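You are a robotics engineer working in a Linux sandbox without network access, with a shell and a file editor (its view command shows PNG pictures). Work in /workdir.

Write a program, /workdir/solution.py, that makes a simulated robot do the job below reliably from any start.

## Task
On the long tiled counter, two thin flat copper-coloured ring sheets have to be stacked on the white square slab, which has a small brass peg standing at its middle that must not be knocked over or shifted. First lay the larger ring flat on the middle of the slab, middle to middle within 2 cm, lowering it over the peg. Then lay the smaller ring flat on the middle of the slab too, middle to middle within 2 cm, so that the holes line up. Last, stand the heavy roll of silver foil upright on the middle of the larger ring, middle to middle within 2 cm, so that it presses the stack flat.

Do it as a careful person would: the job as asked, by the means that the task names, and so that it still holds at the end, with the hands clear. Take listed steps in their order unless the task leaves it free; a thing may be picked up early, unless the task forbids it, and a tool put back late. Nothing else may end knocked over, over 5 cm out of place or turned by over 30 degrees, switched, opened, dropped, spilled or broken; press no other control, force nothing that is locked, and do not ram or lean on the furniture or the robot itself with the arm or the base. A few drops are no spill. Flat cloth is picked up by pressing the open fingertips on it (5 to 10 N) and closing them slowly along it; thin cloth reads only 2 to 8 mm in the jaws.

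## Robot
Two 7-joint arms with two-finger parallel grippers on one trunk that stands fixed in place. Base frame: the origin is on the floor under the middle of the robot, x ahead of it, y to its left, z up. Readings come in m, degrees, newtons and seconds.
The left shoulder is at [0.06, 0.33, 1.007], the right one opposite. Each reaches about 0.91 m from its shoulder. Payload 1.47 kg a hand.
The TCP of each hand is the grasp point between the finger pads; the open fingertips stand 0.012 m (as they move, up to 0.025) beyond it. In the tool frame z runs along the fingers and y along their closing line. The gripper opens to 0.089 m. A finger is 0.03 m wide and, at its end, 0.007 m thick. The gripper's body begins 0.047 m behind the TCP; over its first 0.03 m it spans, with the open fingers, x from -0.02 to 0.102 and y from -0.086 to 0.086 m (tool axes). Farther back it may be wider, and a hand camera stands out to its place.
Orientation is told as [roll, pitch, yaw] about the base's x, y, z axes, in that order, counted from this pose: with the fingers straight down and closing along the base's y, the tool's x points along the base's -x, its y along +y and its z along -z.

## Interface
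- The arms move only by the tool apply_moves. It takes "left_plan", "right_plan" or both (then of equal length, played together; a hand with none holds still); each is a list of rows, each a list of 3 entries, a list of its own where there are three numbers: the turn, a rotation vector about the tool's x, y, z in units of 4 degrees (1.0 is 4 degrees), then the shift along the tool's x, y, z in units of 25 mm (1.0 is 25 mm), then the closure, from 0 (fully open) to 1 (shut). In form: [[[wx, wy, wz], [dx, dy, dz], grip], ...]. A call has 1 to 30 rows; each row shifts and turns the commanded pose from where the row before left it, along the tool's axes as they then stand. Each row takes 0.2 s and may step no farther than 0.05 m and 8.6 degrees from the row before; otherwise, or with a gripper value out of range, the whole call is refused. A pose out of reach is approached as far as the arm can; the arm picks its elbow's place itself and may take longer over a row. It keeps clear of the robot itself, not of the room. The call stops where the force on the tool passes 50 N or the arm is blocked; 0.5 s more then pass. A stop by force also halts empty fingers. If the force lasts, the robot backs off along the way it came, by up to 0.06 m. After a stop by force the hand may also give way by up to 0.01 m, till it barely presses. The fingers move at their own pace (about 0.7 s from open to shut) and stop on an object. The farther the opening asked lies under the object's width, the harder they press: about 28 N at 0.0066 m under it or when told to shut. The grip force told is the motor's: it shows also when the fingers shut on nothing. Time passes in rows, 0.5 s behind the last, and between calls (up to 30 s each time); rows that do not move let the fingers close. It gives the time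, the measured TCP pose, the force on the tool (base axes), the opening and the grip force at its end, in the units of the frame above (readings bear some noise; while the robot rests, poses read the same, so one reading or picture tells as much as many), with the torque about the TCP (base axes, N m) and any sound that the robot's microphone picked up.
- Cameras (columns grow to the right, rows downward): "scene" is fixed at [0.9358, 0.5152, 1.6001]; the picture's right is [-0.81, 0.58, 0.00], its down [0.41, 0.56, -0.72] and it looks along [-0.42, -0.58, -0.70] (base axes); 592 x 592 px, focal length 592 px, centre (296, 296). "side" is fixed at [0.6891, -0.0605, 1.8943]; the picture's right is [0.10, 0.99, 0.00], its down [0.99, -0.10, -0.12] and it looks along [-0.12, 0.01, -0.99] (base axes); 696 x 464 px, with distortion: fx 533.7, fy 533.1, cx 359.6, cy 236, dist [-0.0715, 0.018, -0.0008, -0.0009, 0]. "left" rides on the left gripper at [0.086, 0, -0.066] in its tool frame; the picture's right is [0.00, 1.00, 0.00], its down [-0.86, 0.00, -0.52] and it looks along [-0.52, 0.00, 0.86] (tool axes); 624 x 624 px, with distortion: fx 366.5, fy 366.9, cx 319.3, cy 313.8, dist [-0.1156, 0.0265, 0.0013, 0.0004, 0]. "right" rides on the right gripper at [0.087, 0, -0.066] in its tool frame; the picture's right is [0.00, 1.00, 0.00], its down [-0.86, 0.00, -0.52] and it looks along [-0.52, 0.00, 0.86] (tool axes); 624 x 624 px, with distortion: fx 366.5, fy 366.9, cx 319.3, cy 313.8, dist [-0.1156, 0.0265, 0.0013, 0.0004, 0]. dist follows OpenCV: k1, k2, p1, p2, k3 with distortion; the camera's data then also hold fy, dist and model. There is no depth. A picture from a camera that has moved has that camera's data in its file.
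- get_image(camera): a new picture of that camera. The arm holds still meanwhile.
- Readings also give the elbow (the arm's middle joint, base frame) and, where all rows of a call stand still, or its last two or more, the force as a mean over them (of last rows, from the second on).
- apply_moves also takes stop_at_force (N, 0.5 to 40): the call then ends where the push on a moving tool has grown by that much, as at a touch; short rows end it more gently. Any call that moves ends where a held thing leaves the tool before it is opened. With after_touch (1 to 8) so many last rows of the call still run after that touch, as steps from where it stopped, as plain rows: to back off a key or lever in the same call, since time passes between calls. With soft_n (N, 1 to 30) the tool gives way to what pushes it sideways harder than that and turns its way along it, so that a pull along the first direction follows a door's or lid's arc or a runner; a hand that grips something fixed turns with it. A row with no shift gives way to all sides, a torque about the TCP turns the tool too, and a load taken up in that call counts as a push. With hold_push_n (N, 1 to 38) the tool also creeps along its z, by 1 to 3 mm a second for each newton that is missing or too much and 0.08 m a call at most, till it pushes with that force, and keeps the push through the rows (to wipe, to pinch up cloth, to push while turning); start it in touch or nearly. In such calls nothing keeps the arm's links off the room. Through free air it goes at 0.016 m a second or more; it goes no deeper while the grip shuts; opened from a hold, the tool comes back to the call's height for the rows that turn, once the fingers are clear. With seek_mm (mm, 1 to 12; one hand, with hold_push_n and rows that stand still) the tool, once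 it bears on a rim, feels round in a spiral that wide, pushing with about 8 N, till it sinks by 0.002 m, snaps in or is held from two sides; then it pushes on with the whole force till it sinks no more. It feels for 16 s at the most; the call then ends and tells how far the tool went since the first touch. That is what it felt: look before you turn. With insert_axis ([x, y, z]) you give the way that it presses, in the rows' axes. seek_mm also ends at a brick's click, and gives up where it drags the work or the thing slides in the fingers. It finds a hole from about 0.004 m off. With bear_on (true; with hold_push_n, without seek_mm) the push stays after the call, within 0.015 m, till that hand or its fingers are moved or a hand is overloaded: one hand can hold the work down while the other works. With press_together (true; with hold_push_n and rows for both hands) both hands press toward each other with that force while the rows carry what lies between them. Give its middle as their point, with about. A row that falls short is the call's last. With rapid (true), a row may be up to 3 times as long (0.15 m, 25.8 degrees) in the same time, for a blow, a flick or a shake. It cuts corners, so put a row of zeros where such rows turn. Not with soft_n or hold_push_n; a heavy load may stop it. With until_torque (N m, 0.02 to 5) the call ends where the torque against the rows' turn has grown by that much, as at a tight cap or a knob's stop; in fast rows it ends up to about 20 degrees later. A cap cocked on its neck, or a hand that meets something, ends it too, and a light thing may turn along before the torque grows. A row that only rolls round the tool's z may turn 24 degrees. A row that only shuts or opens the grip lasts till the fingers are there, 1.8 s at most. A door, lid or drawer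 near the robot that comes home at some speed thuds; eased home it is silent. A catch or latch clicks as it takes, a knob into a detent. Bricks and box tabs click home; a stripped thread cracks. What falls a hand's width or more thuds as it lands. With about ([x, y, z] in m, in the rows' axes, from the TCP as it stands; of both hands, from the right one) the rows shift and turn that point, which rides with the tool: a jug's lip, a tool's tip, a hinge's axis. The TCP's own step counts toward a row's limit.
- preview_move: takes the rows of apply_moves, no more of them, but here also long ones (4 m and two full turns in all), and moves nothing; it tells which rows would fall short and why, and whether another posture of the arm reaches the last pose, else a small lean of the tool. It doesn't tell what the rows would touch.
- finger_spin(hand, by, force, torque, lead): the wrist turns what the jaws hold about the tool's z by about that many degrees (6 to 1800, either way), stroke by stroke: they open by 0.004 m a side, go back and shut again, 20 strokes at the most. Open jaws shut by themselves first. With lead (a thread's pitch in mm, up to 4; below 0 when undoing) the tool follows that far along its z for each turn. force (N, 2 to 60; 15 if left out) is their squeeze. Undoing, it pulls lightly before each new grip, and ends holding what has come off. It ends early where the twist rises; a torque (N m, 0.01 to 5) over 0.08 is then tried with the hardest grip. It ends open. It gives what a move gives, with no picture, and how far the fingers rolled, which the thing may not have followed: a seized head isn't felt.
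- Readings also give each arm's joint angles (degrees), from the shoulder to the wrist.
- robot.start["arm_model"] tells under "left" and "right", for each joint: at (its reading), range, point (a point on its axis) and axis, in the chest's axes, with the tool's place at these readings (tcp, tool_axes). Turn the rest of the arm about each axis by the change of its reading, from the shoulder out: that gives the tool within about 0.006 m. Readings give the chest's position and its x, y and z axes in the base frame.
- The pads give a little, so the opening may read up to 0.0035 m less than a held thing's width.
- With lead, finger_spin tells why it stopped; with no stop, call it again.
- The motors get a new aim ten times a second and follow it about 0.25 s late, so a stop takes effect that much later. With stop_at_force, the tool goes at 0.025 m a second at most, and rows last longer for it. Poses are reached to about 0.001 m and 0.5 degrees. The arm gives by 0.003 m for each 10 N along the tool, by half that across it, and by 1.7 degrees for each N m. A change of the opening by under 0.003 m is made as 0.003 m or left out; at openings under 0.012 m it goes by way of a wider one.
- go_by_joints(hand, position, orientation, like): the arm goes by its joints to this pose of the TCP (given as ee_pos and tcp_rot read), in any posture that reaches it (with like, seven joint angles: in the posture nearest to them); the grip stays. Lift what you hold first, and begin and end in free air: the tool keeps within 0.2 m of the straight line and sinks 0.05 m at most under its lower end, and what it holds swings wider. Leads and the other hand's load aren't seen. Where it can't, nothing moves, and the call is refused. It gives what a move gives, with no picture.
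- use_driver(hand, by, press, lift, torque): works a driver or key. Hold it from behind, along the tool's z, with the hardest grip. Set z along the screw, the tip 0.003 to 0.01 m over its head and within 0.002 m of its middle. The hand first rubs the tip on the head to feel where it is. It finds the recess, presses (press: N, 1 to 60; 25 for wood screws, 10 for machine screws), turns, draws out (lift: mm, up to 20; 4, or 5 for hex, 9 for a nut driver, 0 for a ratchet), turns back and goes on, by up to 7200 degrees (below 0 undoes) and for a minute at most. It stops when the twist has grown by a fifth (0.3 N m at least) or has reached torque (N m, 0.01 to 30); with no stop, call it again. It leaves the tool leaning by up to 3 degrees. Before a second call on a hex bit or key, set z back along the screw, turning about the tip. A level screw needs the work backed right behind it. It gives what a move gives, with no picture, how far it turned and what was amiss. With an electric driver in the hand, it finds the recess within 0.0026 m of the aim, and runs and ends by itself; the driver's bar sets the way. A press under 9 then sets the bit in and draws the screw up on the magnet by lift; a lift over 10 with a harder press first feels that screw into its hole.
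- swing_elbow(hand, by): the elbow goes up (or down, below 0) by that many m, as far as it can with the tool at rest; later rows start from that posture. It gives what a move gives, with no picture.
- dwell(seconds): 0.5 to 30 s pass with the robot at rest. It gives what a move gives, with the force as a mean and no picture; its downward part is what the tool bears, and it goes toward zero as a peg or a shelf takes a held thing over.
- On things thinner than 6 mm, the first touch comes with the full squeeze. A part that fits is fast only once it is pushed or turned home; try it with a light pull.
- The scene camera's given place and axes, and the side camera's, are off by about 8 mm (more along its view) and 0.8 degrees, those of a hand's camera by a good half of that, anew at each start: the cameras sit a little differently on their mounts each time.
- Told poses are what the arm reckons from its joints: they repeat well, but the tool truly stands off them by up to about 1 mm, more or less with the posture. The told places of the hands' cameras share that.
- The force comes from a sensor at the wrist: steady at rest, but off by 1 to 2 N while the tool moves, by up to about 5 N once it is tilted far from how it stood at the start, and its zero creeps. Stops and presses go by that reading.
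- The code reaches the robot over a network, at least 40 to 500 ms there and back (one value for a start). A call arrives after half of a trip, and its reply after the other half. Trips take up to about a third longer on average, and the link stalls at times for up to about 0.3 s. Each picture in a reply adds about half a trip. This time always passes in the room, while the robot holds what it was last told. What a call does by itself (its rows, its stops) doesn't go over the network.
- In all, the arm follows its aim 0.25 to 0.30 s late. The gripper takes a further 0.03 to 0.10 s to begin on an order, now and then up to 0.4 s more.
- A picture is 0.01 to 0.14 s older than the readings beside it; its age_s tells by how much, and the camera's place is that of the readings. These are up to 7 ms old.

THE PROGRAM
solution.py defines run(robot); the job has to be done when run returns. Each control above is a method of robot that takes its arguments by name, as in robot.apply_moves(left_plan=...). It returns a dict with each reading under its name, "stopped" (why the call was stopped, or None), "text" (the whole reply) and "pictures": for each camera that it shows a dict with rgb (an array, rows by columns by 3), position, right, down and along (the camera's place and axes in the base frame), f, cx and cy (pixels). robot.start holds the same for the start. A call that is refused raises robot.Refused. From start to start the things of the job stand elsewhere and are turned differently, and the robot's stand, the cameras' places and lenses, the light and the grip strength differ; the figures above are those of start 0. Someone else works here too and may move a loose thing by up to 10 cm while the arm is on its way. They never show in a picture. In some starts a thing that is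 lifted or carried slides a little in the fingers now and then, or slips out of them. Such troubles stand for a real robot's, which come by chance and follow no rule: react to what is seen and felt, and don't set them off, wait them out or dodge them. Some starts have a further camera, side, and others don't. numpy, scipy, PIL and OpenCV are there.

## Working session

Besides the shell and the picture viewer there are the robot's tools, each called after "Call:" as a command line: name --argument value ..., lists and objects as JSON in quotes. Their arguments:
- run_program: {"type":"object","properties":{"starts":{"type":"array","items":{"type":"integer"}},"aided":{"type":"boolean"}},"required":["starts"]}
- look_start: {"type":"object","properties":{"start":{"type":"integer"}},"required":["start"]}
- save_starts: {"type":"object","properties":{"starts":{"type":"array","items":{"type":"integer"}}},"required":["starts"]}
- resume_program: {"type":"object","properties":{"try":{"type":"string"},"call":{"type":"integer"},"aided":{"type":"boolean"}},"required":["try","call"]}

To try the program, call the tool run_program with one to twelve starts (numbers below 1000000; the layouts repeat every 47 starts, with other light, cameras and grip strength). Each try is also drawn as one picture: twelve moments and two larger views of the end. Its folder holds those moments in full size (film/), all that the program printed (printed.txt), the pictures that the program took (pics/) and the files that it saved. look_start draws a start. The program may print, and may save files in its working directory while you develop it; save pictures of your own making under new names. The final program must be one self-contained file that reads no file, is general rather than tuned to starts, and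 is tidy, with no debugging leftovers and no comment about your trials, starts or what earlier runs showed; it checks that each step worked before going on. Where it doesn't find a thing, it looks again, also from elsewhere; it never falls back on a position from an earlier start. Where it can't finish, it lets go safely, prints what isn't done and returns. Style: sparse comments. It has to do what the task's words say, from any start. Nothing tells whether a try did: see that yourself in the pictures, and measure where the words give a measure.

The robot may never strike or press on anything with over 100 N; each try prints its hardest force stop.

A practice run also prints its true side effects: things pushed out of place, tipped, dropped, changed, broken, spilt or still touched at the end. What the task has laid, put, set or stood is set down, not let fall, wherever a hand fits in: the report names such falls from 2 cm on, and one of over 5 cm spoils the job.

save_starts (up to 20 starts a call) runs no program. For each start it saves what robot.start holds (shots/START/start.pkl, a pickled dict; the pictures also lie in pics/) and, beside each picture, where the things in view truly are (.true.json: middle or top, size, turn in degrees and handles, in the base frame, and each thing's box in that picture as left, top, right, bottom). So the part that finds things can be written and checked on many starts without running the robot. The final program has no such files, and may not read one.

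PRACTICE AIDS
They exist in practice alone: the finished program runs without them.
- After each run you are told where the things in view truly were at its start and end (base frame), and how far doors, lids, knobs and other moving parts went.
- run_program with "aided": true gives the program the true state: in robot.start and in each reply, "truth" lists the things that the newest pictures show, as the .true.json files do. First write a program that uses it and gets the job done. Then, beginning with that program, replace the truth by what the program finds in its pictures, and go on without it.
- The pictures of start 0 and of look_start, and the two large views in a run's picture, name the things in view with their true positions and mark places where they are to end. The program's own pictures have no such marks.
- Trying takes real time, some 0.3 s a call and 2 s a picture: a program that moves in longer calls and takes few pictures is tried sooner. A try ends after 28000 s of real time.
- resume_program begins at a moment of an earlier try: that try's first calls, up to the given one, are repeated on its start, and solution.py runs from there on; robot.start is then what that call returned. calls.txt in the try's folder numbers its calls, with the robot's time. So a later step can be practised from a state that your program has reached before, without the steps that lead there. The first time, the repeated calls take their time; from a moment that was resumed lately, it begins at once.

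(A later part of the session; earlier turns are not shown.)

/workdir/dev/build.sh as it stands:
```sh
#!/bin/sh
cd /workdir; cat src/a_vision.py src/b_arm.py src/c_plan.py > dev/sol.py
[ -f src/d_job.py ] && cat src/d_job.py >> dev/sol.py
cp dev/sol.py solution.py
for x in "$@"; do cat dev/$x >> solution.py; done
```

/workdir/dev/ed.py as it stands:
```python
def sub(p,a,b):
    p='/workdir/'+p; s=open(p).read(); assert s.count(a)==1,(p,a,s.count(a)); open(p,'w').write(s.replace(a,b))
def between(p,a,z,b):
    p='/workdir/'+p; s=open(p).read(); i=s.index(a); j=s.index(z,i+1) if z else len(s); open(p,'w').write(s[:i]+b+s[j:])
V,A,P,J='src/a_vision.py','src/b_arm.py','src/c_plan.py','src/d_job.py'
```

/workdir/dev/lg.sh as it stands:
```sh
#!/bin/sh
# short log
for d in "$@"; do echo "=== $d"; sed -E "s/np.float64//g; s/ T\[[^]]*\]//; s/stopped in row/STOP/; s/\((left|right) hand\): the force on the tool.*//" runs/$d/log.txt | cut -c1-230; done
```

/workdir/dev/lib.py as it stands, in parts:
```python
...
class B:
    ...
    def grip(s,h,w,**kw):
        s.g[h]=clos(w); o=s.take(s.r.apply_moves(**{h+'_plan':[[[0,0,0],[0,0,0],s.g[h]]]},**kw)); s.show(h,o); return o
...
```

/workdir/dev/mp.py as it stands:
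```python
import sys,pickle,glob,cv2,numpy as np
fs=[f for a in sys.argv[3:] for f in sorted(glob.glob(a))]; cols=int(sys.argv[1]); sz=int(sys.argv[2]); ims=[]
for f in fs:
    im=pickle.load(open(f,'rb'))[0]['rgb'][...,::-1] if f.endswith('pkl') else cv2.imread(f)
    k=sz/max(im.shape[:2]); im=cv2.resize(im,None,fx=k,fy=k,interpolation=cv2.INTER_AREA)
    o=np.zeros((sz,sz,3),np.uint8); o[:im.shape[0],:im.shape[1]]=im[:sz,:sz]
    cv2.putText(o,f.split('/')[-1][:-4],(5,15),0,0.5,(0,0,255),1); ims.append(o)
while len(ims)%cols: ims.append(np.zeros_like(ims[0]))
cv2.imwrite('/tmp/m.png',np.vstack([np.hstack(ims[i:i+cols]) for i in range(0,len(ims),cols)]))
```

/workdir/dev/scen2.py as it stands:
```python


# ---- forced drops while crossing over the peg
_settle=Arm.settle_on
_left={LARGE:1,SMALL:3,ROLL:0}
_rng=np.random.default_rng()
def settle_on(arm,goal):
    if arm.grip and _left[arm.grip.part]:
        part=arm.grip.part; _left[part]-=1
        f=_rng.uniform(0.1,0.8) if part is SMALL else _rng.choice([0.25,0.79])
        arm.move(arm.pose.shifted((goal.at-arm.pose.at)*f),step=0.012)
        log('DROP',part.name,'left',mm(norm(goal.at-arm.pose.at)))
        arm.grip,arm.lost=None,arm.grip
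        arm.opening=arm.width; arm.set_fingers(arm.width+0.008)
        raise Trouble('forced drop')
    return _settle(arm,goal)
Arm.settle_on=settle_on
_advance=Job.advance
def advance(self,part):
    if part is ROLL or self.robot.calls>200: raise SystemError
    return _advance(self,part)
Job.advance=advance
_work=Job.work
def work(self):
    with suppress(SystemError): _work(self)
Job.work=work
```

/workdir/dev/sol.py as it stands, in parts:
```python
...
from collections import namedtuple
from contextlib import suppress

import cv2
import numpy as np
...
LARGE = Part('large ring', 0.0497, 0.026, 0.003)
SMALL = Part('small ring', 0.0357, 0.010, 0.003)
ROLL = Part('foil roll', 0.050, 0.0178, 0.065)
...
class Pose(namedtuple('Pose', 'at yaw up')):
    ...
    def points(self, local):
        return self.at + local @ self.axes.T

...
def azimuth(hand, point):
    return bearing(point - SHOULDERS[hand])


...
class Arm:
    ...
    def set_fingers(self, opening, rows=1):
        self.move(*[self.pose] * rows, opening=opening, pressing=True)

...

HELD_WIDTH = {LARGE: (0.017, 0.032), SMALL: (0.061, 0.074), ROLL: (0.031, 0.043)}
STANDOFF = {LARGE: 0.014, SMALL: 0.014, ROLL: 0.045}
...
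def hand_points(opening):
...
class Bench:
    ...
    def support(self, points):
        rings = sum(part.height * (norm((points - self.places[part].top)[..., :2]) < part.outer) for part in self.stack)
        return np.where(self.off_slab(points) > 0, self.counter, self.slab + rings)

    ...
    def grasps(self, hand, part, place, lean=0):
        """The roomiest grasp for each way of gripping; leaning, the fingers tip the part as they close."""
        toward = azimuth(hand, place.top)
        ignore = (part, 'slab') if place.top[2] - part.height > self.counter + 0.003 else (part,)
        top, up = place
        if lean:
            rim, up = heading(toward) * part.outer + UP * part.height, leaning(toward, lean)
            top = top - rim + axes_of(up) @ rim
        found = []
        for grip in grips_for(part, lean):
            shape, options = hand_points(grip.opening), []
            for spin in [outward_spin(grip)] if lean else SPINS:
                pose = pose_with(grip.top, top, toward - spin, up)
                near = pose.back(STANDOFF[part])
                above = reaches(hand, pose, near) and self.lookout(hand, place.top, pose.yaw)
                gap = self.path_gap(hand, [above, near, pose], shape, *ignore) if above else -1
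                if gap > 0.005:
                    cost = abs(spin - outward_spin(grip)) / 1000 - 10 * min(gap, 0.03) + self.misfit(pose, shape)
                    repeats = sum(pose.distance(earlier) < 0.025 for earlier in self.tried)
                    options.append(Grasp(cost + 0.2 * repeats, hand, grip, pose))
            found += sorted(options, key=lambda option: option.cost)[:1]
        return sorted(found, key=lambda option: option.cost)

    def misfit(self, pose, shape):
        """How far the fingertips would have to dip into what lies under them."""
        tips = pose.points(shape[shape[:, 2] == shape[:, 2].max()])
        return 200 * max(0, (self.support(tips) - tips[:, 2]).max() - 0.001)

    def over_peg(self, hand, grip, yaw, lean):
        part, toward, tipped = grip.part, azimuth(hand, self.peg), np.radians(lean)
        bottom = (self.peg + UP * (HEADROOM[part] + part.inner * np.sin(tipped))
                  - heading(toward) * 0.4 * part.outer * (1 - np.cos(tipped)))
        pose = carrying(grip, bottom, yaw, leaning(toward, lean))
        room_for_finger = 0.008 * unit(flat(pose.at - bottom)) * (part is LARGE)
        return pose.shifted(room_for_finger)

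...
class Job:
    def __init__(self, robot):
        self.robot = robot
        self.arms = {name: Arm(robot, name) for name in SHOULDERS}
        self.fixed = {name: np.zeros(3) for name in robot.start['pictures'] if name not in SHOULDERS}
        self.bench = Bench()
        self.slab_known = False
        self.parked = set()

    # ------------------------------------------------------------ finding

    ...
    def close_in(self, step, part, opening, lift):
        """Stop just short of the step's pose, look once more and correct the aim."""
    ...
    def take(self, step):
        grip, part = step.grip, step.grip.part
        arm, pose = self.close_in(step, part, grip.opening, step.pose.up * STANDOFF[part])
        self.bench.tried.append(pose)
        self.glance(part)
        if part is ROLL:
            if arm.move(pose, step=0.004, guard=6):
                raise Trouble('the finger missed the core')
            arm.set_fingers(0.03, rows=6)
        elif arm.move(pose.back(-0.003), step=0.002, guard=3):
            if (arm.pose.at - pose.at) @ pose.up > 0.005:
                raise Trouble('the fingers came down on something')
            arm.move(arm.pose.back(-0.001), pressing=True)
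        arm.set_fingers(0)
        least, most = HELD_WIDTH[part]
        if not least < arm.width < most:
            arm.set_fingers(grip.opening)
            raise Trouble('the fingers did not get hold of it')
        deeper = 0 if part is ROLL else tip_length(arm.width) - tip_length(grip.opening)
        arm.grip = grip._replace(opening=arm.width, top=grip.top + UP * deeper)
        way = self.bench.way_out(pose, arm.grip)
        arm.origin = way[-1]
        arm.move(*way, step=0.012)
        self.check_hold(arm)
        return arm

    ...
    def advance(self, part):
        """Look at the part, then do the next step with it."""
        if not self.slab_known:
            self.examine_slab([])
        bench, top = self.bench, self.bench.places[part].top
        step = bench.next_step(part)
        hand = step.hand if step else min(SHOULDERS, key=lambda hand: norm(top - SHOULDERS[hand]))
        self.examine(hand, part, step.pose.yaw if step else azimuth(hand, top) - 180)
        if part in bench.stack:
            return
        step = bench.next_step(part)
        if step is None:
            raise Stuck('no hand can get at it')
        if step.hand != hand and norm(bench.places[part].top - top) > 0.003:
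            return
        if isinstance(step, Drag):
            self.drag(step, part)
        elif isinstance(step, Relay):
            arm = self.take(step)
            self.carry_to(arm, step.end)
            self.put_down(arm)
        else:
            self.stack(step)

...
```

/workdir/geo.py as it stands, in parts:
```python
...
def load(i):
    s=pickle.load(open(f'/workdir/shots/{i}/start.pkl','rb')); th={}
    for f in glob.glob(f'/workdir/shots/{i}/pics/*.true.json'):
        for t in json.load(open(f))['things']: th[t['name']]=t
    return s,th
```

```bash
cd /workdir; sh dev/lg.sh 027_start6 | awk '/DROP small/{f=1} f' | head -62| cut -c1-170 | grep -v "^STEP small ring None"; rm -f /tmp/q_*; python3 - <<'E'
import pickle,cv2,numpy as np,glob
for f in ['027_start6/p015','027_start6/p016','027_start6/p018','027_start7/p017','027_start7/p019','027_start19/p015']:
    g=glob.glob('/workdir/runs/'+f+'*.pkl')[0]
    im=np.ascontiguousarray(pickle.load(open(g,'rb'))[0]['rgb'][...,::-1])
    cv2.imwrite('/tmp/q_'+f.replace('/','_')+'.png',im)
E
python3 dev/mp.py 3 620 '/tmp/q_027*.png'
```

```text
DROP small ring left 48.5
   #77 t140.2 l n1 g p[656.3, 129.6, 948.2] r[0.1, -0.2, -119.3] F[0.3, -0.2, 0.4] w0.0792 0.1 j17,33 
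PRINT small ring: forced drop
   #78 t141.6 l n3 g p[656.0, 130.0, 962.8] r[0.1, -0.2, -119.3] F[0.1, 0.1, -0.2] w0.0792 0.0 j17,32 
   #79 t142.9 l n3 g p[656.4, 130.0, 1015.3] r[0.1, -0.2, -119.3] F[0.1, -0.2, -0.4] w0.0792 0.0 j17,33 
   #80 t145.7 l n10 g p[637.6, 136.2, 1016.6] r[0.0, 0.0, 161.7] F[0.3, 0.1, -0.1] w0.0888 0.1 j9,28 
   #81 pic 15 left {'small': ([0.656, 0.129, 0.906], 4)}
measure small ring ([655.7, 128.3, 908.9], (4.6), 'err [-0.3, -0.7, 1.4]')
STEP small ring ('Grasp', 'left', [655.1, 127.4, 921.7], -259, 5, '') 0.1s
   #82 t148.6 l n8 g p[652.9, 148.2, 1016.4] r[-0.1, 0.1, 101.5] F[-0.1, 0.1, 0.1] w0.0804 0.0 j3,32 
   #83 t152.7 l n17 g8 p[654.6, 126.3, 936.0] r[-3.4, -3.3, 101.7] F[0.0, 0.0, 0.3] w0.0804 0.2 j4,34 
   #84 pic 16 left 
measure small ring ([655.2, 128.8, 907.6], (4.0), 'err [-0.8, -0.2, 0.1]')
   #85 t154.1 l n1 g p[654.2, 127.5, 934.5] r[-3.4, -3.3, 101.7] F[0.0, 0.0, 0.1] w0.0804 0.1 j4,34 
   #86 pic 17 scene 
   #87 t157.1 l n9 g3 p[655.8, 127.7, 921.0] r[-3.3, -3.2, 101.7] F[0.0, 0.0, 0.9] w0.0804 0.6 j4,35 STOP 9 
   #88 t158.1 l n1 g p[655.3, 128.0, 921.1] r[-3.3, -3.2, 101.8] F[0.7, -0.5, 1.6] w0.0804 0.0 j4,34 
   #89 t160.4 l n1 g p[656.2, 124.9, 931.8] r[-3.8, -2.8, 101.7] F[-1.2, -2.0, 14.7] w0.0 22.0 j4,34 
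   #90 t162.8 l n1 g p[655.7, 125.1, 932.2] r[-3.7, -2.8, 101.6] F[0.0, -0.1, 0.0] w0.0788 0.0 j4,34 
PRINT small ring: the fingers did not get hold of it
   #91 t164.1 l n3 g p[654.6, 126.6, 933.8] r[-3.1, -3.1, 101.6] F[0.2, 0.0, -0.3] w0.0788 0.1 j4,34 
   #92 t165.9 l n5 g p[655.6, 128.5, 1016.1] r[0.0, 0.1, 101.5] F[-0.1, 0.3, 0.0] w0.0788 0.0 j4,35 
   #93 t168.3 l n8 g p[636.0, 134.9, 1015.8] r[0.1, 0.0, 161.5] F[-0.3, -0.2, -0.7] w0.0888 0.0 j8,28 
   #94 pic 18 left {'large': ([0.677, 0.179, 0.903], 0), 'small': ([0.66, 0.128, 0.906], 4), 'brass': ([0.681, 0.173, 0.912], 0)}
measure small ring ([659.8, 127.9, 908.9], (4.7), 'err [-0.2, -0.1, 1.4]')
STEP small ring ('Grasp', 'left', [659.3, 126.9, 921.6], -79, 5, '') 0.1s
   #95 t173.1 l n16 g p[664.6, 108.3, 1015.8] r[-0.1, 0.0, -78.5] F[0.2, 0.1, -0.1] w0.08 0.1 j23,38 
   #96 t177.2 l n17 g8 p[659.1, 126.0, 936.4] r[2.8, 3.4, -78.5] F[0.0, 0.0, -0.3] w0.08 0.0 j25,34 
   #97 pic 19 left 
measure small ring ([659.6, 128.3, 907.6], (3.4), 'err [-0.4, 0.3, 0.1]')
   #98 t178.5 l n1 g p[659.4, 125.9, 933.8] r[2.8, 3.5, -78.5] F[0.0, -0.2, -0.1] w0.08 0.0 j25,34 
   #99 t179.4 l n1 g p[658.7, 126.9, 935.3] r[2.8, 3.4, -78.5] F[0.0, -0.1, -0.1] w0.08 0.0 j25,34 
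   #100 pic 20 scene 
   #101 t182.7 l n9 g3 p[659.6, 127.8, 920.5] r[2.7, 3.4, -78.5] F[-0.2, -0.1, 0.9] w0.08 0.1 j25,34 STOP 9 
   #102 t183.6 l n1 g p[659.6, 127.8, 920.5] r[2.7, 3.4, -78.5] F[0.3, -0.1, 1.6] w0.08 0.5 j25,34 
   #103 t189.3 l n1 g p[661.1, 125.2, 931.7] r[3.7, 3.0, -78.7] F[-1.2, -2.0, 14.3] w0.0 4.2 j25,33 
   #104 t191.8 l n1 g p[661.0, 125.5, 932.1] r[3.7, 3.2, -78.7] F[0.2, -0.1, -0.1] w0.0788 0.2 j25,33 
PRINT small ring: the fingers did not get hold of it
   #105 t193.1 l n3 g p[659.1, 126.9, 934.0] r[3.1, 3.5, -78.3] F[0.2, -0.3, -0.1] w0.0788 0.1 j25,33 
   #106 t195.0 l n5 g p[659.9, 128.4, 1016.0] r[0.0, -0.2, -78.4] F[0.2, -0.4, 0.0] w0.0788 0.1 j22,34 
   #107 t198.8 l n15 g p[641.6, 134.9, 1016.0] r[0.4, 0.1, 161.3] F[-0.1, -0.2, -0.4] w0.0876 0.1 j10,29 
   #108 pic 21 left {'large': ([0.679, 0.181, 0.903], 0), 'small': ([0.668, 0.129, 0.906], 4)}
measure small ring ([667.8, 128.8, 909.3], (4.7), 'err [-0.2, -0.2, 1.8]')
STEP small ring ('Grasp', 'left', [667.5, 127.8, 922.0], -138, 5, '') 0.1s
   #109 t202.2 l n8 g p[653.8, 116.3, 1016.6] r[0.2, -0.3, -138.2] F[0.0, -0.1, -0.4] w0.0788 0.1 j18,34 
   #110 t206.3 l n17 g8 p[667.9, 127.3, 936.6] r[-2.5, 4.0, -138.4] F[0.1, -0.1, -0.3] w0.0788 0.1 j19,36 
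   #111 pic 22 left 
measure small ring ([667.2, 127.3, 906.7], (5.1), 'err [-0.8, -1.7, -0.8]')
   #112 t207.6 l n1 g p[667.7, 125.6, 934.3] r[-2.5, 3.9, -138.4] F[0.4, -0.5, -0.1] w0.0788 0.0 j20,36 
   #113 t208.6 l n1 g p[666.4, 124.8, 932.9] r[-2.5, 4.0, -138.4] F[0.2, -0.3, -0.3] w0.0788 0.1 j20,36 
   #114 pic 23 scene 
   #115 t211.6 l n9 g3 p[667.9, 127.2, 921.0] r[-2.4, 3.9, -138.4] F[0.0, -0.1, 0.5] w0.0788 0.0 j19,37 STOP 9 
   #116 t212.5 l n1 g p[668.0, 127.1, 920.9] r[-2.4, 3.9, -138.4] F[-0.2, 0.1, 1.7] w0.0788 0.2 j19,37 
   #117 t214.2 l n1 g p[668.4, 125.7, 922.8] r[-2.0, 4.1, -138.5] F[1.1, -1.4, 4.2] w0.0716 28.1 j19,36 
   #118 t216.3 l n7 g p[664.1, 112.9, 934.2] r[-2.4, 4.0, -138.5] F[0.2, -0.7, -0.9] w0.0716 27.6 j21,37 
   #119 t218.7 l n8 g5 p[652.7, 123.1, 931.1] r[0.1, -0.1, -119.1] F[0.3, -0.3, -0.9] w0.0716 27.5 j20,33 
   #120 t219.8 l n2 g p[652.1, 122.1, 947.5] r[0.1, -0.1, -119.2] F[0.2, -0.3, -0.7] w0.0716 27.8 j20,32 
   #121 pic 24 left {'small': ([0.652, 0.122, 0.931], 2)}
held [-0.1, 0.0, 13.8] [-0.  0. -1.] err [0.0, -0.1, 1.2]
```

View /tmp/m.png

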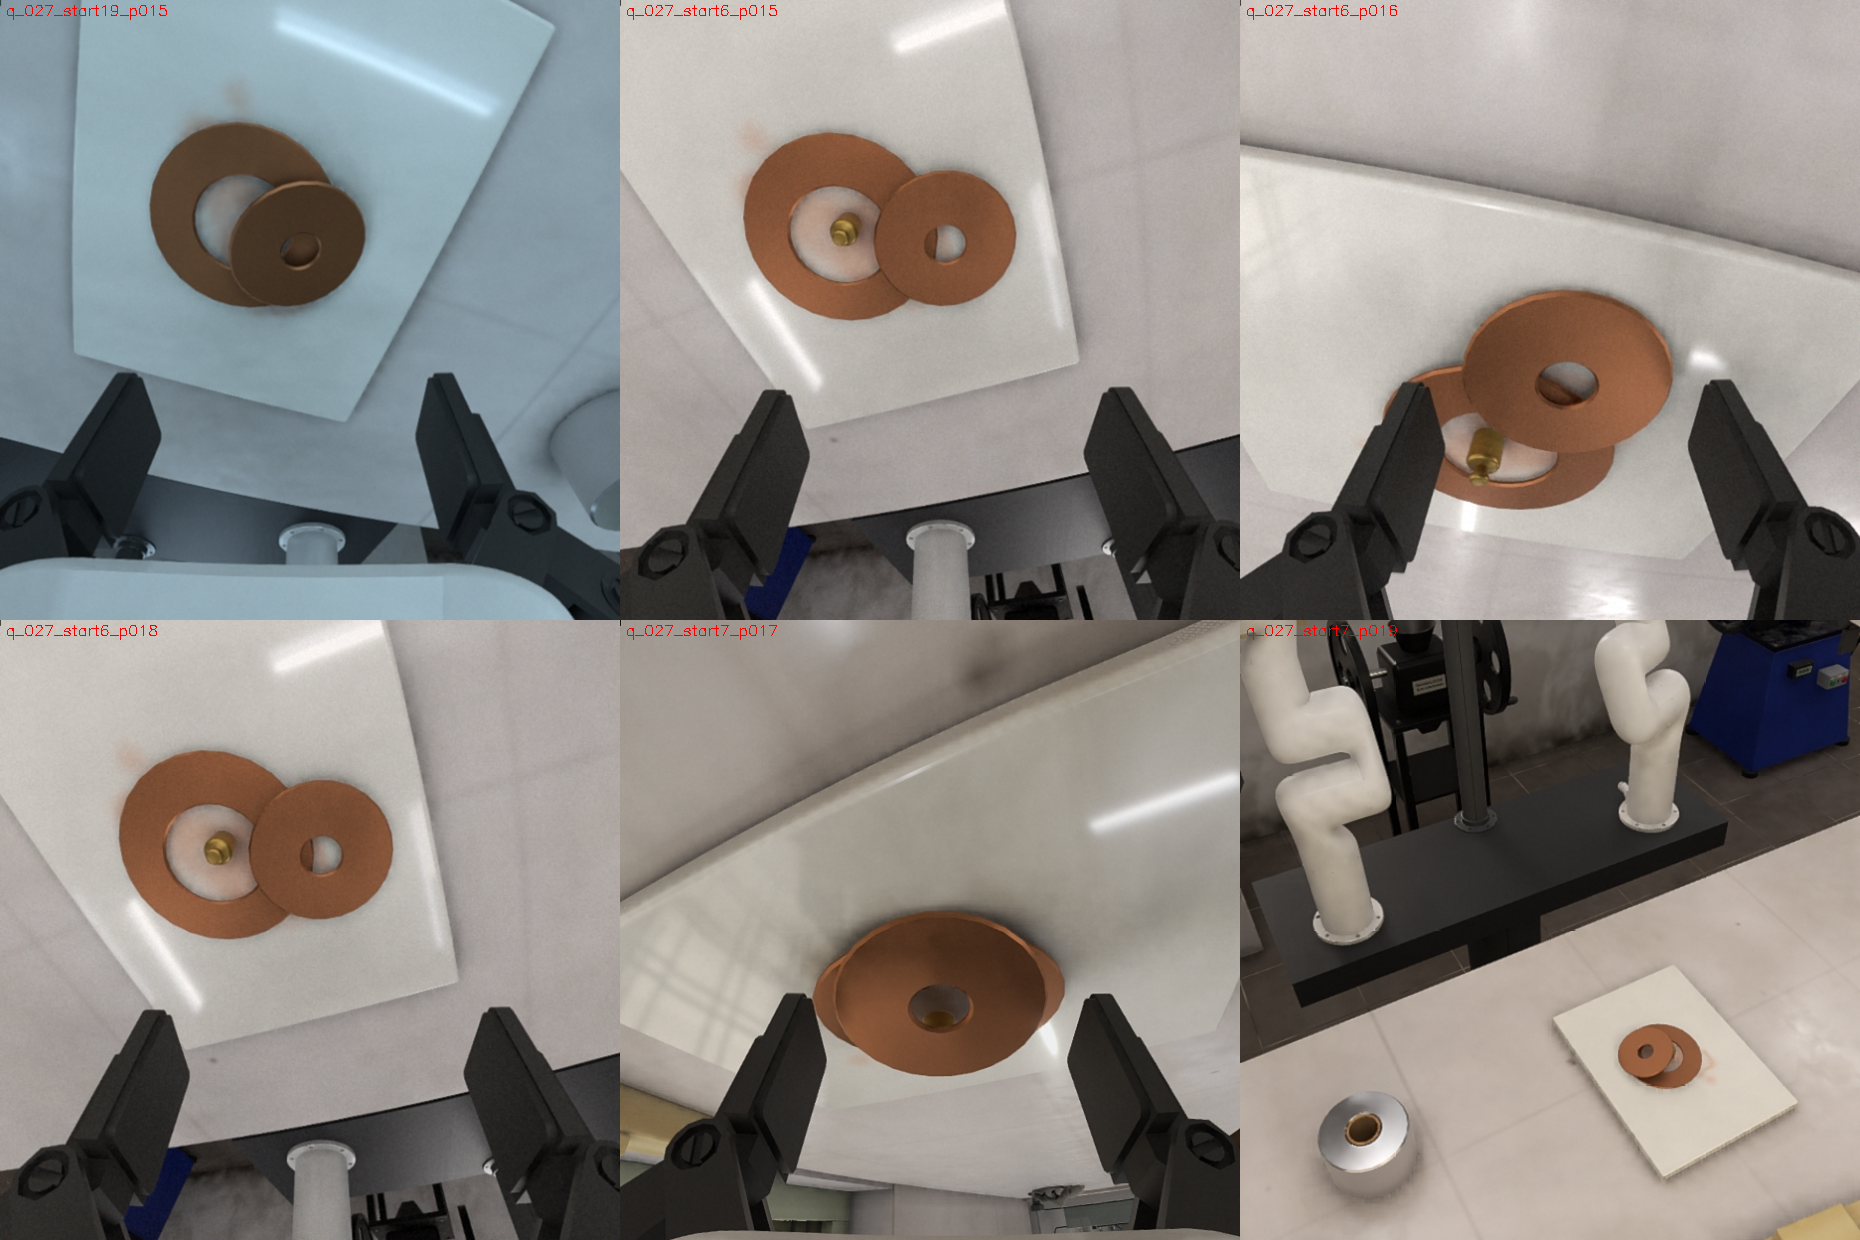

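```bash
cd /workdir; cat runs/02[0-7]*/log.txt | grep -E "^   #.* w0.0[2-7]" | awk '{for(i=1;i<=NF;i++) if($i ~ /^w0/){ if($(i+1)>15) printf "%.0f\n", substr($i,2)*1000}}' | sort -n | uniq -c | tr '\n' ';'; cd dev; python3 - <<'E'
from ed import *
sub(P,"HELD_WIDTH = {LARGE: (0.017, 0.032), SMALL: (0.061, 0.074), ROLL: (0.031, 0.043)}","HELD_WIDTH = {LARGE: (0.019, 0.032), SMALL: (0.066, 0.074), ROLL: (0.031, 0.043)}")
sub(P,"""        ignore = (part, 'slab') if place.top[2] - part.height > self.counter + 0.003 else (part,)
""","""        ignore = (part, 'slab', *self.stack) if place.top[2] - part.height > self.counter + 0.003 else (part,)
""")
sub(P,"self.misfit(pose, shape)","200 * self.dip(pose, grip)")
between(P,"    def misfit(","    def over_peg",'''    def dip(self, pose, grip):
        """How far the closing fingertips would have to dip into what lies under them; below zero there is room."""
        tips = pose.points(hand_points(grip.opening - 0.005))
        return max(-0.003, (self.support(tips) - tips[:, 2]).max())

''')
sub(J,"""        arm, pose = self.close_in(step, part, grip.opening, step.pose.up * STANDOFF[part])
        self.bench.tried.append(pose)
""","""        least, most = HELD_WIDTH[part]
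        self.bench.tried.append(step.pose)
        arm, pose = self.close_in(step, part, grip.opening, step.pose.up * STANDOFF[part])
""")
sub(J,"""        arm.set_fingers(0)
        least, most = HELD_WIDTH[part]
""","""        arm.set_fingers(least - 0.006)
""")
sub(J,"step.pose.yaw if step else azimuth(hand, top) - 180)","step.pose.yaw if step else azimuth(hand, top) - next(self.spins))")
sub(J,"""        self.parked = set()
""","""        self.parked = set()
        self.spins = cycle((180, 110, 250))
""")
sub(V,"from contextlib import suppress\n","from contextlib import suppress\nfrom itertools import cycle\n")
sub('dev/scen2.py',"f=_rng.uniform(0.1,0.8) if part is SMALL else _rng.choice([0.25,0.79])","f=_rng.uniform(0.0,0.4) if part is SMALL else 0.79")
E
cd ..; sh dev/build.sh dbg.py scen2.py; python3 dev/p1.py '[0]' > /tmp/p_new2.txt; grep -c BAD /tmp/p_new2.txt;  diff <(sed 's/ [0-9]*s$//' /tmp/p_new2.txt) <(sed 's/ [0-9]*s$//' /tmp/p_new.txt) | head
```

```text
     28 24;     28 25;     59 26;    154 27;    106 28;     67 34;    162 35;    401 36;     48 37;      3 38;     75 66;     58 67;      7 69;     38 70;     80 71;     68 72;0
```

Call:
run_program --starts '[6,7,11,4]' --aided true

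```text
start 6: the program ran to its end; ended at 276 s after 157 calls; force stops 0; side effects: none; picture: runs/028_start6/film.png
truly, at the start (base frame, m): large bath ring middle [0.647, 0.398, 0.891], turned -33.0 degrees; ointment slab middle [0.68, 0.172, 0.896], turned -90.0 degrees; small bath ring middle [0.739, -0.002, 0.891], turned -4.0 degrees; foil roll middle [0.526, -0.143, 0.922], turned 115.0 degrees; brass weight middle [0.68, 0.172, 0.912], turned 180.0 degrees
truly, at the end (base frame, m): large bath ring middle [0.677, 0.175, 0.903], turned -71.0 degrees; ointment slab middle [0.68, 0.172, 0.896], turned -90.0 degrees; small bath ring middle [0.68, 0.174, 0.906], turned -107.0 degrees; foil roll middle [0.526, -0.143, 0.922], turned 115.0 degrees; brass weight middle [0.681, 0.174, 0.912], turned -180.0 degrees
large ring: forced drop
small ring: it has been moved
small ring: forced drop
small ring: forced drop
small ring: forced drop
Not stacked: foil roll

start 7: the program ran to its end; ended at 228 s after 138 calls; force stops 0; side effects: none; picture: runs/028_start7/film.png
truly, at the start (base frame, m): large bath ring middle [0.483, 0.113, 0.891], turned 103.0 degrees; ointment slab middle [0.68, -0.074, 0.896], turned -90.0 degrees; small bath ring middle [0.637, -0.328, 0.891], turned -46.0 degrees; foil roll middle [0.623, -0.45, 0.922], turned -8.0 degrees; brass weight middle [0.68, -0.074, 0.912], turned 180.0 degrees
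truly, at the end (base frame, m): large bath ring middle [0.68, -0.081, 0.903], turned 141.0 degrees; ointment slab middle [0.68, -0.074, 0.896], turned -90.0 degrees; small bath ring middle [0.679, -0.073, 0.906], turned 120.0 degrees; foil roll middle [0.623, -0.45, 0.922], turned -8.0 degrees; brass weight middle [0.68, -0.073, 0.912], turned 180.0 degrees
large ring: forced drop
small ring: it has been moved
small ring: forced drop
small ring: forced drop
small ring: forced drop
Not stacked: foil roll

start 11: the program ran to its end; ended at 221 s after 138 calls; force stops 0; side effects: none; picture: runs/028_start11/film.png
truly, at the start (base frame, m): large bath ring middle [0.704, 0.194, 0.891], turned -86.0 degrees; ointment slab middle [0.68, -0.081, 0.896], turned -90.0 degrees; small bath ring middle [0.766, -0.249, 0.891], turned -45.0 degrees; foil roll middle [0.694, -0.394, 0.922], turned -158.0 degrees; brass weight middle [0.68, -0.081, 0.912], turned 180.0 degrees
truly, at the end (base frame, m): large bath ring middle [0.678, -0.073, 0.903], turned -102.0 degrees; ointment slab middle [0.68, -0.081, 0.896], turned -90.0 degrees; small bath ring middle [0.679, -0.08, 0.906], turned 141.0 degrees; foil roll middle [0.694, -0.394, 0.922], turned -158.0 degrees; brass weight middle [0.68, -0.081, 0.912], turned 180.0 degrees
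large ring: forced drop
small ring: forced drop
small ring: forced drop
small ring: forced drop
Not stacked: foil roll

start 4: the program ran to its end; ended at 209 s after 123 calls; force stops 0; side effects: none; picture: runs/028_start4/film.png
truly, at the start (base frame, m): large bath ring middle [0.584, 0.33, 0.891], turned 57.0 degrees; ointment slab middle [0.73, 0.126, 0.896], turned -90.0 degrees; small bath ring middle [0.542, -0.101, 0.891], turned 77.0 degrees; foil roll middle [0.597, -0.238, 0.922], turned 155.0 degrees; brass weight middle [0.73, 0.126, 0.912], turned 180.0 degrees
truly, at the end (base frame, m): large bath ring middle [0.726, 0.136, 0.903], turned 36.0 degrees; ointment slab middle [0.73, 0.126, 0.896], turned -90.0 degrees; small bath ring middle [0.73, 0.126, 0.906], turned 61.0 degrees; foil roll middle [0.597, -0.238, 0.922], turned 155.0 degrees; brass weight middle [0.73, 0.126, 0.912], turned 180.0 degrees
large ring: forced drop
small ring: forced drop
small ring: forced drop
small ring: forced drop
Not stacked: foil roll
```

```bash
cd /workdir; grep -lE " w0.06[67][0-9]* [12][0-9]" runs/0*/log.txt; f=$(grep -lE " w0.06[67][0-9]* [12][0-9]" runs/0*/log.txt | head -1); sh dev/lg.sh $(basename $(dirname $f)) | grep -B4 -A6 -m1 -E " w0.06[67]" | cut -c1-160; for f in $(grep -lE " w0.06[67][0-9]* [12][0-9]" runs/0*/log.txt); do echo $f $(grep -E " w0.06[67][0-9]* [12][0-9]" $f | wc -l) $(grep -E " w0.06[67][0-9]* [12][0-9]" $f | head -1 | cut -c1-150); done
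```

```text
runs/017_start1/log.txt
runs/018_start0/log.txt
runs/018_start25/log.txt
runs/020_start0/log.txt
runs/020_start25/log.txt
runs/021_start25/log.txt
runs/021_start28/log.txt
runs/022_start27/log.txt
runs/022_start4/log.txt
runs/022_start9/log.txt
runs/023_start12/log.txt
runs/023_start15/log.txt
runs/023_start19/log.txt
runs/023_start3/log.txt
runs/023_start5/log.txt
runs/023_start6/log.txt
runs/023_start7/log.txt
runs/026_start19/log.txt
runs/027_start19/log.txt
runs/027_start7/log.txt
runs/028_start4/log.txt
runs/028_start6/log.txt
runs/028_start7/log.txt
   #47 t90.9 r n1 g p[723.2, -278.4, 919.4] r[-0.2, -0.1, -175.6] F[0.2, 0.2, 0.2] w0.0788 0.0 
   #48 pic 10 scene 
   #49 t94.0 r n9 g3 p[723.5, -277.8, 906.2] r[-0.1, -0.1, -175.6] F[-0.4, 0.5, 1.1] w0.0788 0.3 STOP 9 
   #50 t95.0 r n1 g p[723.7, -277.9, 906.1] r[-0.1, 0.0, -175.6] F[0.3, 0.4, 1.9] w0.0792 0.9 
   #51 t96.8 r n1 g p[723.9, -277.4, 909.9] r[-0.1, 0.1, -175.5] F[1.2, 1.5, 6.3] w0.0662 23.7 
   #52 t98.1 r n3 g p[723.2, -278.0, 932.2] r[-0.1, -0.1, -175.5] F[0.1, 0.3, -0.6] w0.0662 23.8 
   #53 t101.7 r n14 g p[671.6, -148.7, 949.4] r[0.0, -0.1, -99.0] F[0.1, 0.3, -0.8] w0.0662 23.7 
   #54 pic 11 right {'small': ([0.672, -0.151, 0.931], 0)}
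held [-0.7, -1.0, 16.2] [-0.  0. -1.] err [-1.5, 1.8, 0.7]
peg True [678.7, -89.0, 924.2] err [-1.3, 2.0, 1.7]
   #55 t103.2 r n1 g p[670.9, -145.4, 949.2] r[0.0, -0.1, -98.5] F[0.3, 0.0, -0.4] w0.0662 23.9 
runs/017_start1/log.txt 6 #51 t96.8 r n1 g p[723.9, -277.4, 909.9] r[-0.1, 0.1, -175.5] F[1.2, 1.5, 6.3] T[-0.11, 0.07, 0.02] w0.0662 23.7
runs/018_start0/log.txt 6 #61 t110.0 r n1 g p[726.3, -198.9, 908.8] r[0.0, 0.4, -168.4] F[-0.8, -0.4, 7.6] T[0.0, 0.21, 0.02] w0.0664 27.4
runs/018_start25/log.txt 7 #67 t115.9 l n1 g p[682.0, 55.4, 909.4] r[0.2, 0.2, 156.2] F[-0.8, -1.7, 7.5] T[-0.14, 0.22, 0.04] w0.0664 27.4
runs/020_start0/log.txt 2 #50 t99.7 r n1 g p[725.8, -200.8, 908.7] r[0.0, 0.3, -168.8] F[1.5, -0.2, 7.7] T[0.0, 0.2, 0.01] w0.0664 27.5
runs/020_start25/log.txt 8 #88 t142.2 l n1 g p[684.1, 58.3, 909.7] r[0.2, 0.2, 156.3] F[-1.2, 0.4, 7.4] T[0.07, 0.15, 0.01] w0.0664 27.7
runs/021_start25/log.txt 8 #89 t149.8 l n1 g p[684.7, 57.1, 909.6] r[0.2, 0.1, 156.6] F[-0.4, 0.5, 6.5] T[-0.05, -0.08, 0.01] w0.0664 27.8
runs/021_start28/log.txt 8 #71 t149.0 l n1 g p[605.2, -76.3, 909.9] r[-0.1, 0.4, 143.5] F[1.4, 1.2, 7.5] T[0.26, -0.09, -0.04] w0.0669 27.8
runs/022_start27/log.txt 13 #76 t124.4 l n1 g p[637.3, 107.8, 921.8] r[0.0, 0.0, -126.0] F[-2.6, -0.1, 8.8] T[0.14, 0.12, -0.02] w0.0669 27.1
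runs/022_start4/log.txt 10 #76 t130.7 l n1 g p[617.7, 32.6, 921.3] r[-0.6, 0.2, 152.1] F[-0.1, 1.7, 7.4] T[0.22, -0.02, 0.0] w0.0664 27.6
runs/022_start9/log.txt 11 #109 t164.2 l n1 g p[664.2, 140.3, 921.1] r[0.0, 0.1, 87.3] F[-3.4, -0.2, 8.7] T[0.13, 0.04, 0.02] w0.0664 23.2
runs/023_start12/log.txt 8 #58 t118.7 r n1 g p[670.8, -331.1, 910.6] r[0.0, 0.1, 179.9] F[-1.1, 0.6, 8.8] T[0.03, -0.05, -0.01] w0.0669 27.3
runs/023_start15/log.txt 4 #58 t123.5 r n1 g p[704.9, -141.2, 909.3] r[0.0, 0.2, -163.7] F[0.6, -0.2, 6.7] T[-0.06, -0.03, 0.01] w0.0665 20.7
runs/023_start19/log.txt 8 #50 t98.5 r n1 g p[726.9, -297.1, 910.2] r[-0.1, 0.3, -177.1] F[0.2, 1.0, 7.6] T[-0.03, 0.16, -0.03] w0.0664 27.6
runs/023_start3/log.txt 11 #52 t100.2 l n1 g p[651.4, -30.1, 910.3] r[0.0, 0.1, 148.6] F[-2.3, 1.2, 7.4] T[-0.06, -0.1, -0.01] w0.0663 27.6
runs/023_start5/log.txt 4 #62 t128.3 r n1 g p[724.1, -144.4, 909.6] r[0.0, 0.3, -164.6] F[-0.9, 1.2, 8.0] T[-0.08, 0.08, -0.03] w0.067 27.6
runs/023_start6/log.txt 7 #51 t93.5 l n1 g p[639.9, -5.0, 909.9] r[0.0, 0.3, 149.7] F[-1.8, 1.5, 7.5] T[-0.13, 0.03, -0.03] w0.0668 27.9
runs/023_start7/log.txt 7 #36 t70.5 r n1 g p[637.0, -329.9, 909.3] r[-0.1, 0.2, -119.8] F[0.5, 0.5, 7.7] T[-0.02, 0.2, 0.0] w0.0665 28.0
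runs/026_start19/log.txt 6 #88 t155.7 r n1 g p[726.5, -296.6, 910.3] r[0.0, 0.3, -176.8] F[0.7, 1.9, 7.3] T[-0.02, 0.15, -0.01] w0.0664 27.4 j22,48
runs/027_start19/log.txt 12 #67 t133.3 r n1 g p[726.0, -296.1, 910.1] r[-0.1, 0.3, -176.9] F[0.9, -0.5, 7.3] T[-0.02, 0.16, 0.01] w0.0664 27.5 j22,48
runs/027_start7/log.txt 6 #56 t106.2 r n1 g p[636.1, -328.5, 909.0] r[-0.1, 0.0, -120.0] F[-3.0, 0.6, 8.6] T[0.21, 0.07, 0.03] w0.0667 27.4 j28,27
runs/028_start4/log.txt 8 #108 t185.4 l n1 g p[676.7, 133.8, 922.9] r[0.0, 6.5, -167.7] F[0.8, -1.5, 6.6] T[-0.1, -0.06, 0.02] w0.0668 25.0 j46,39
runs/028_start6/log.txt 11 #66 t125.1 r n1 g p[685.6, -81.5, 909.5] r[0.1, 0.1, -158.3] F[-1.0, -1.7, 7.5] T[0.01, 0.12, 0.03] w0.0665 22.0 j9,48
runs/028_start7/log.txt 14 #63 t111.7 r n1 g p[587.1, -344.9, 909.2] r[0.0, 0.1, -76.5] F[-0.1, 0.5, 8.1] T[-0.02, 0.18, -0.03] w0.0667 19.3 j27,16
```

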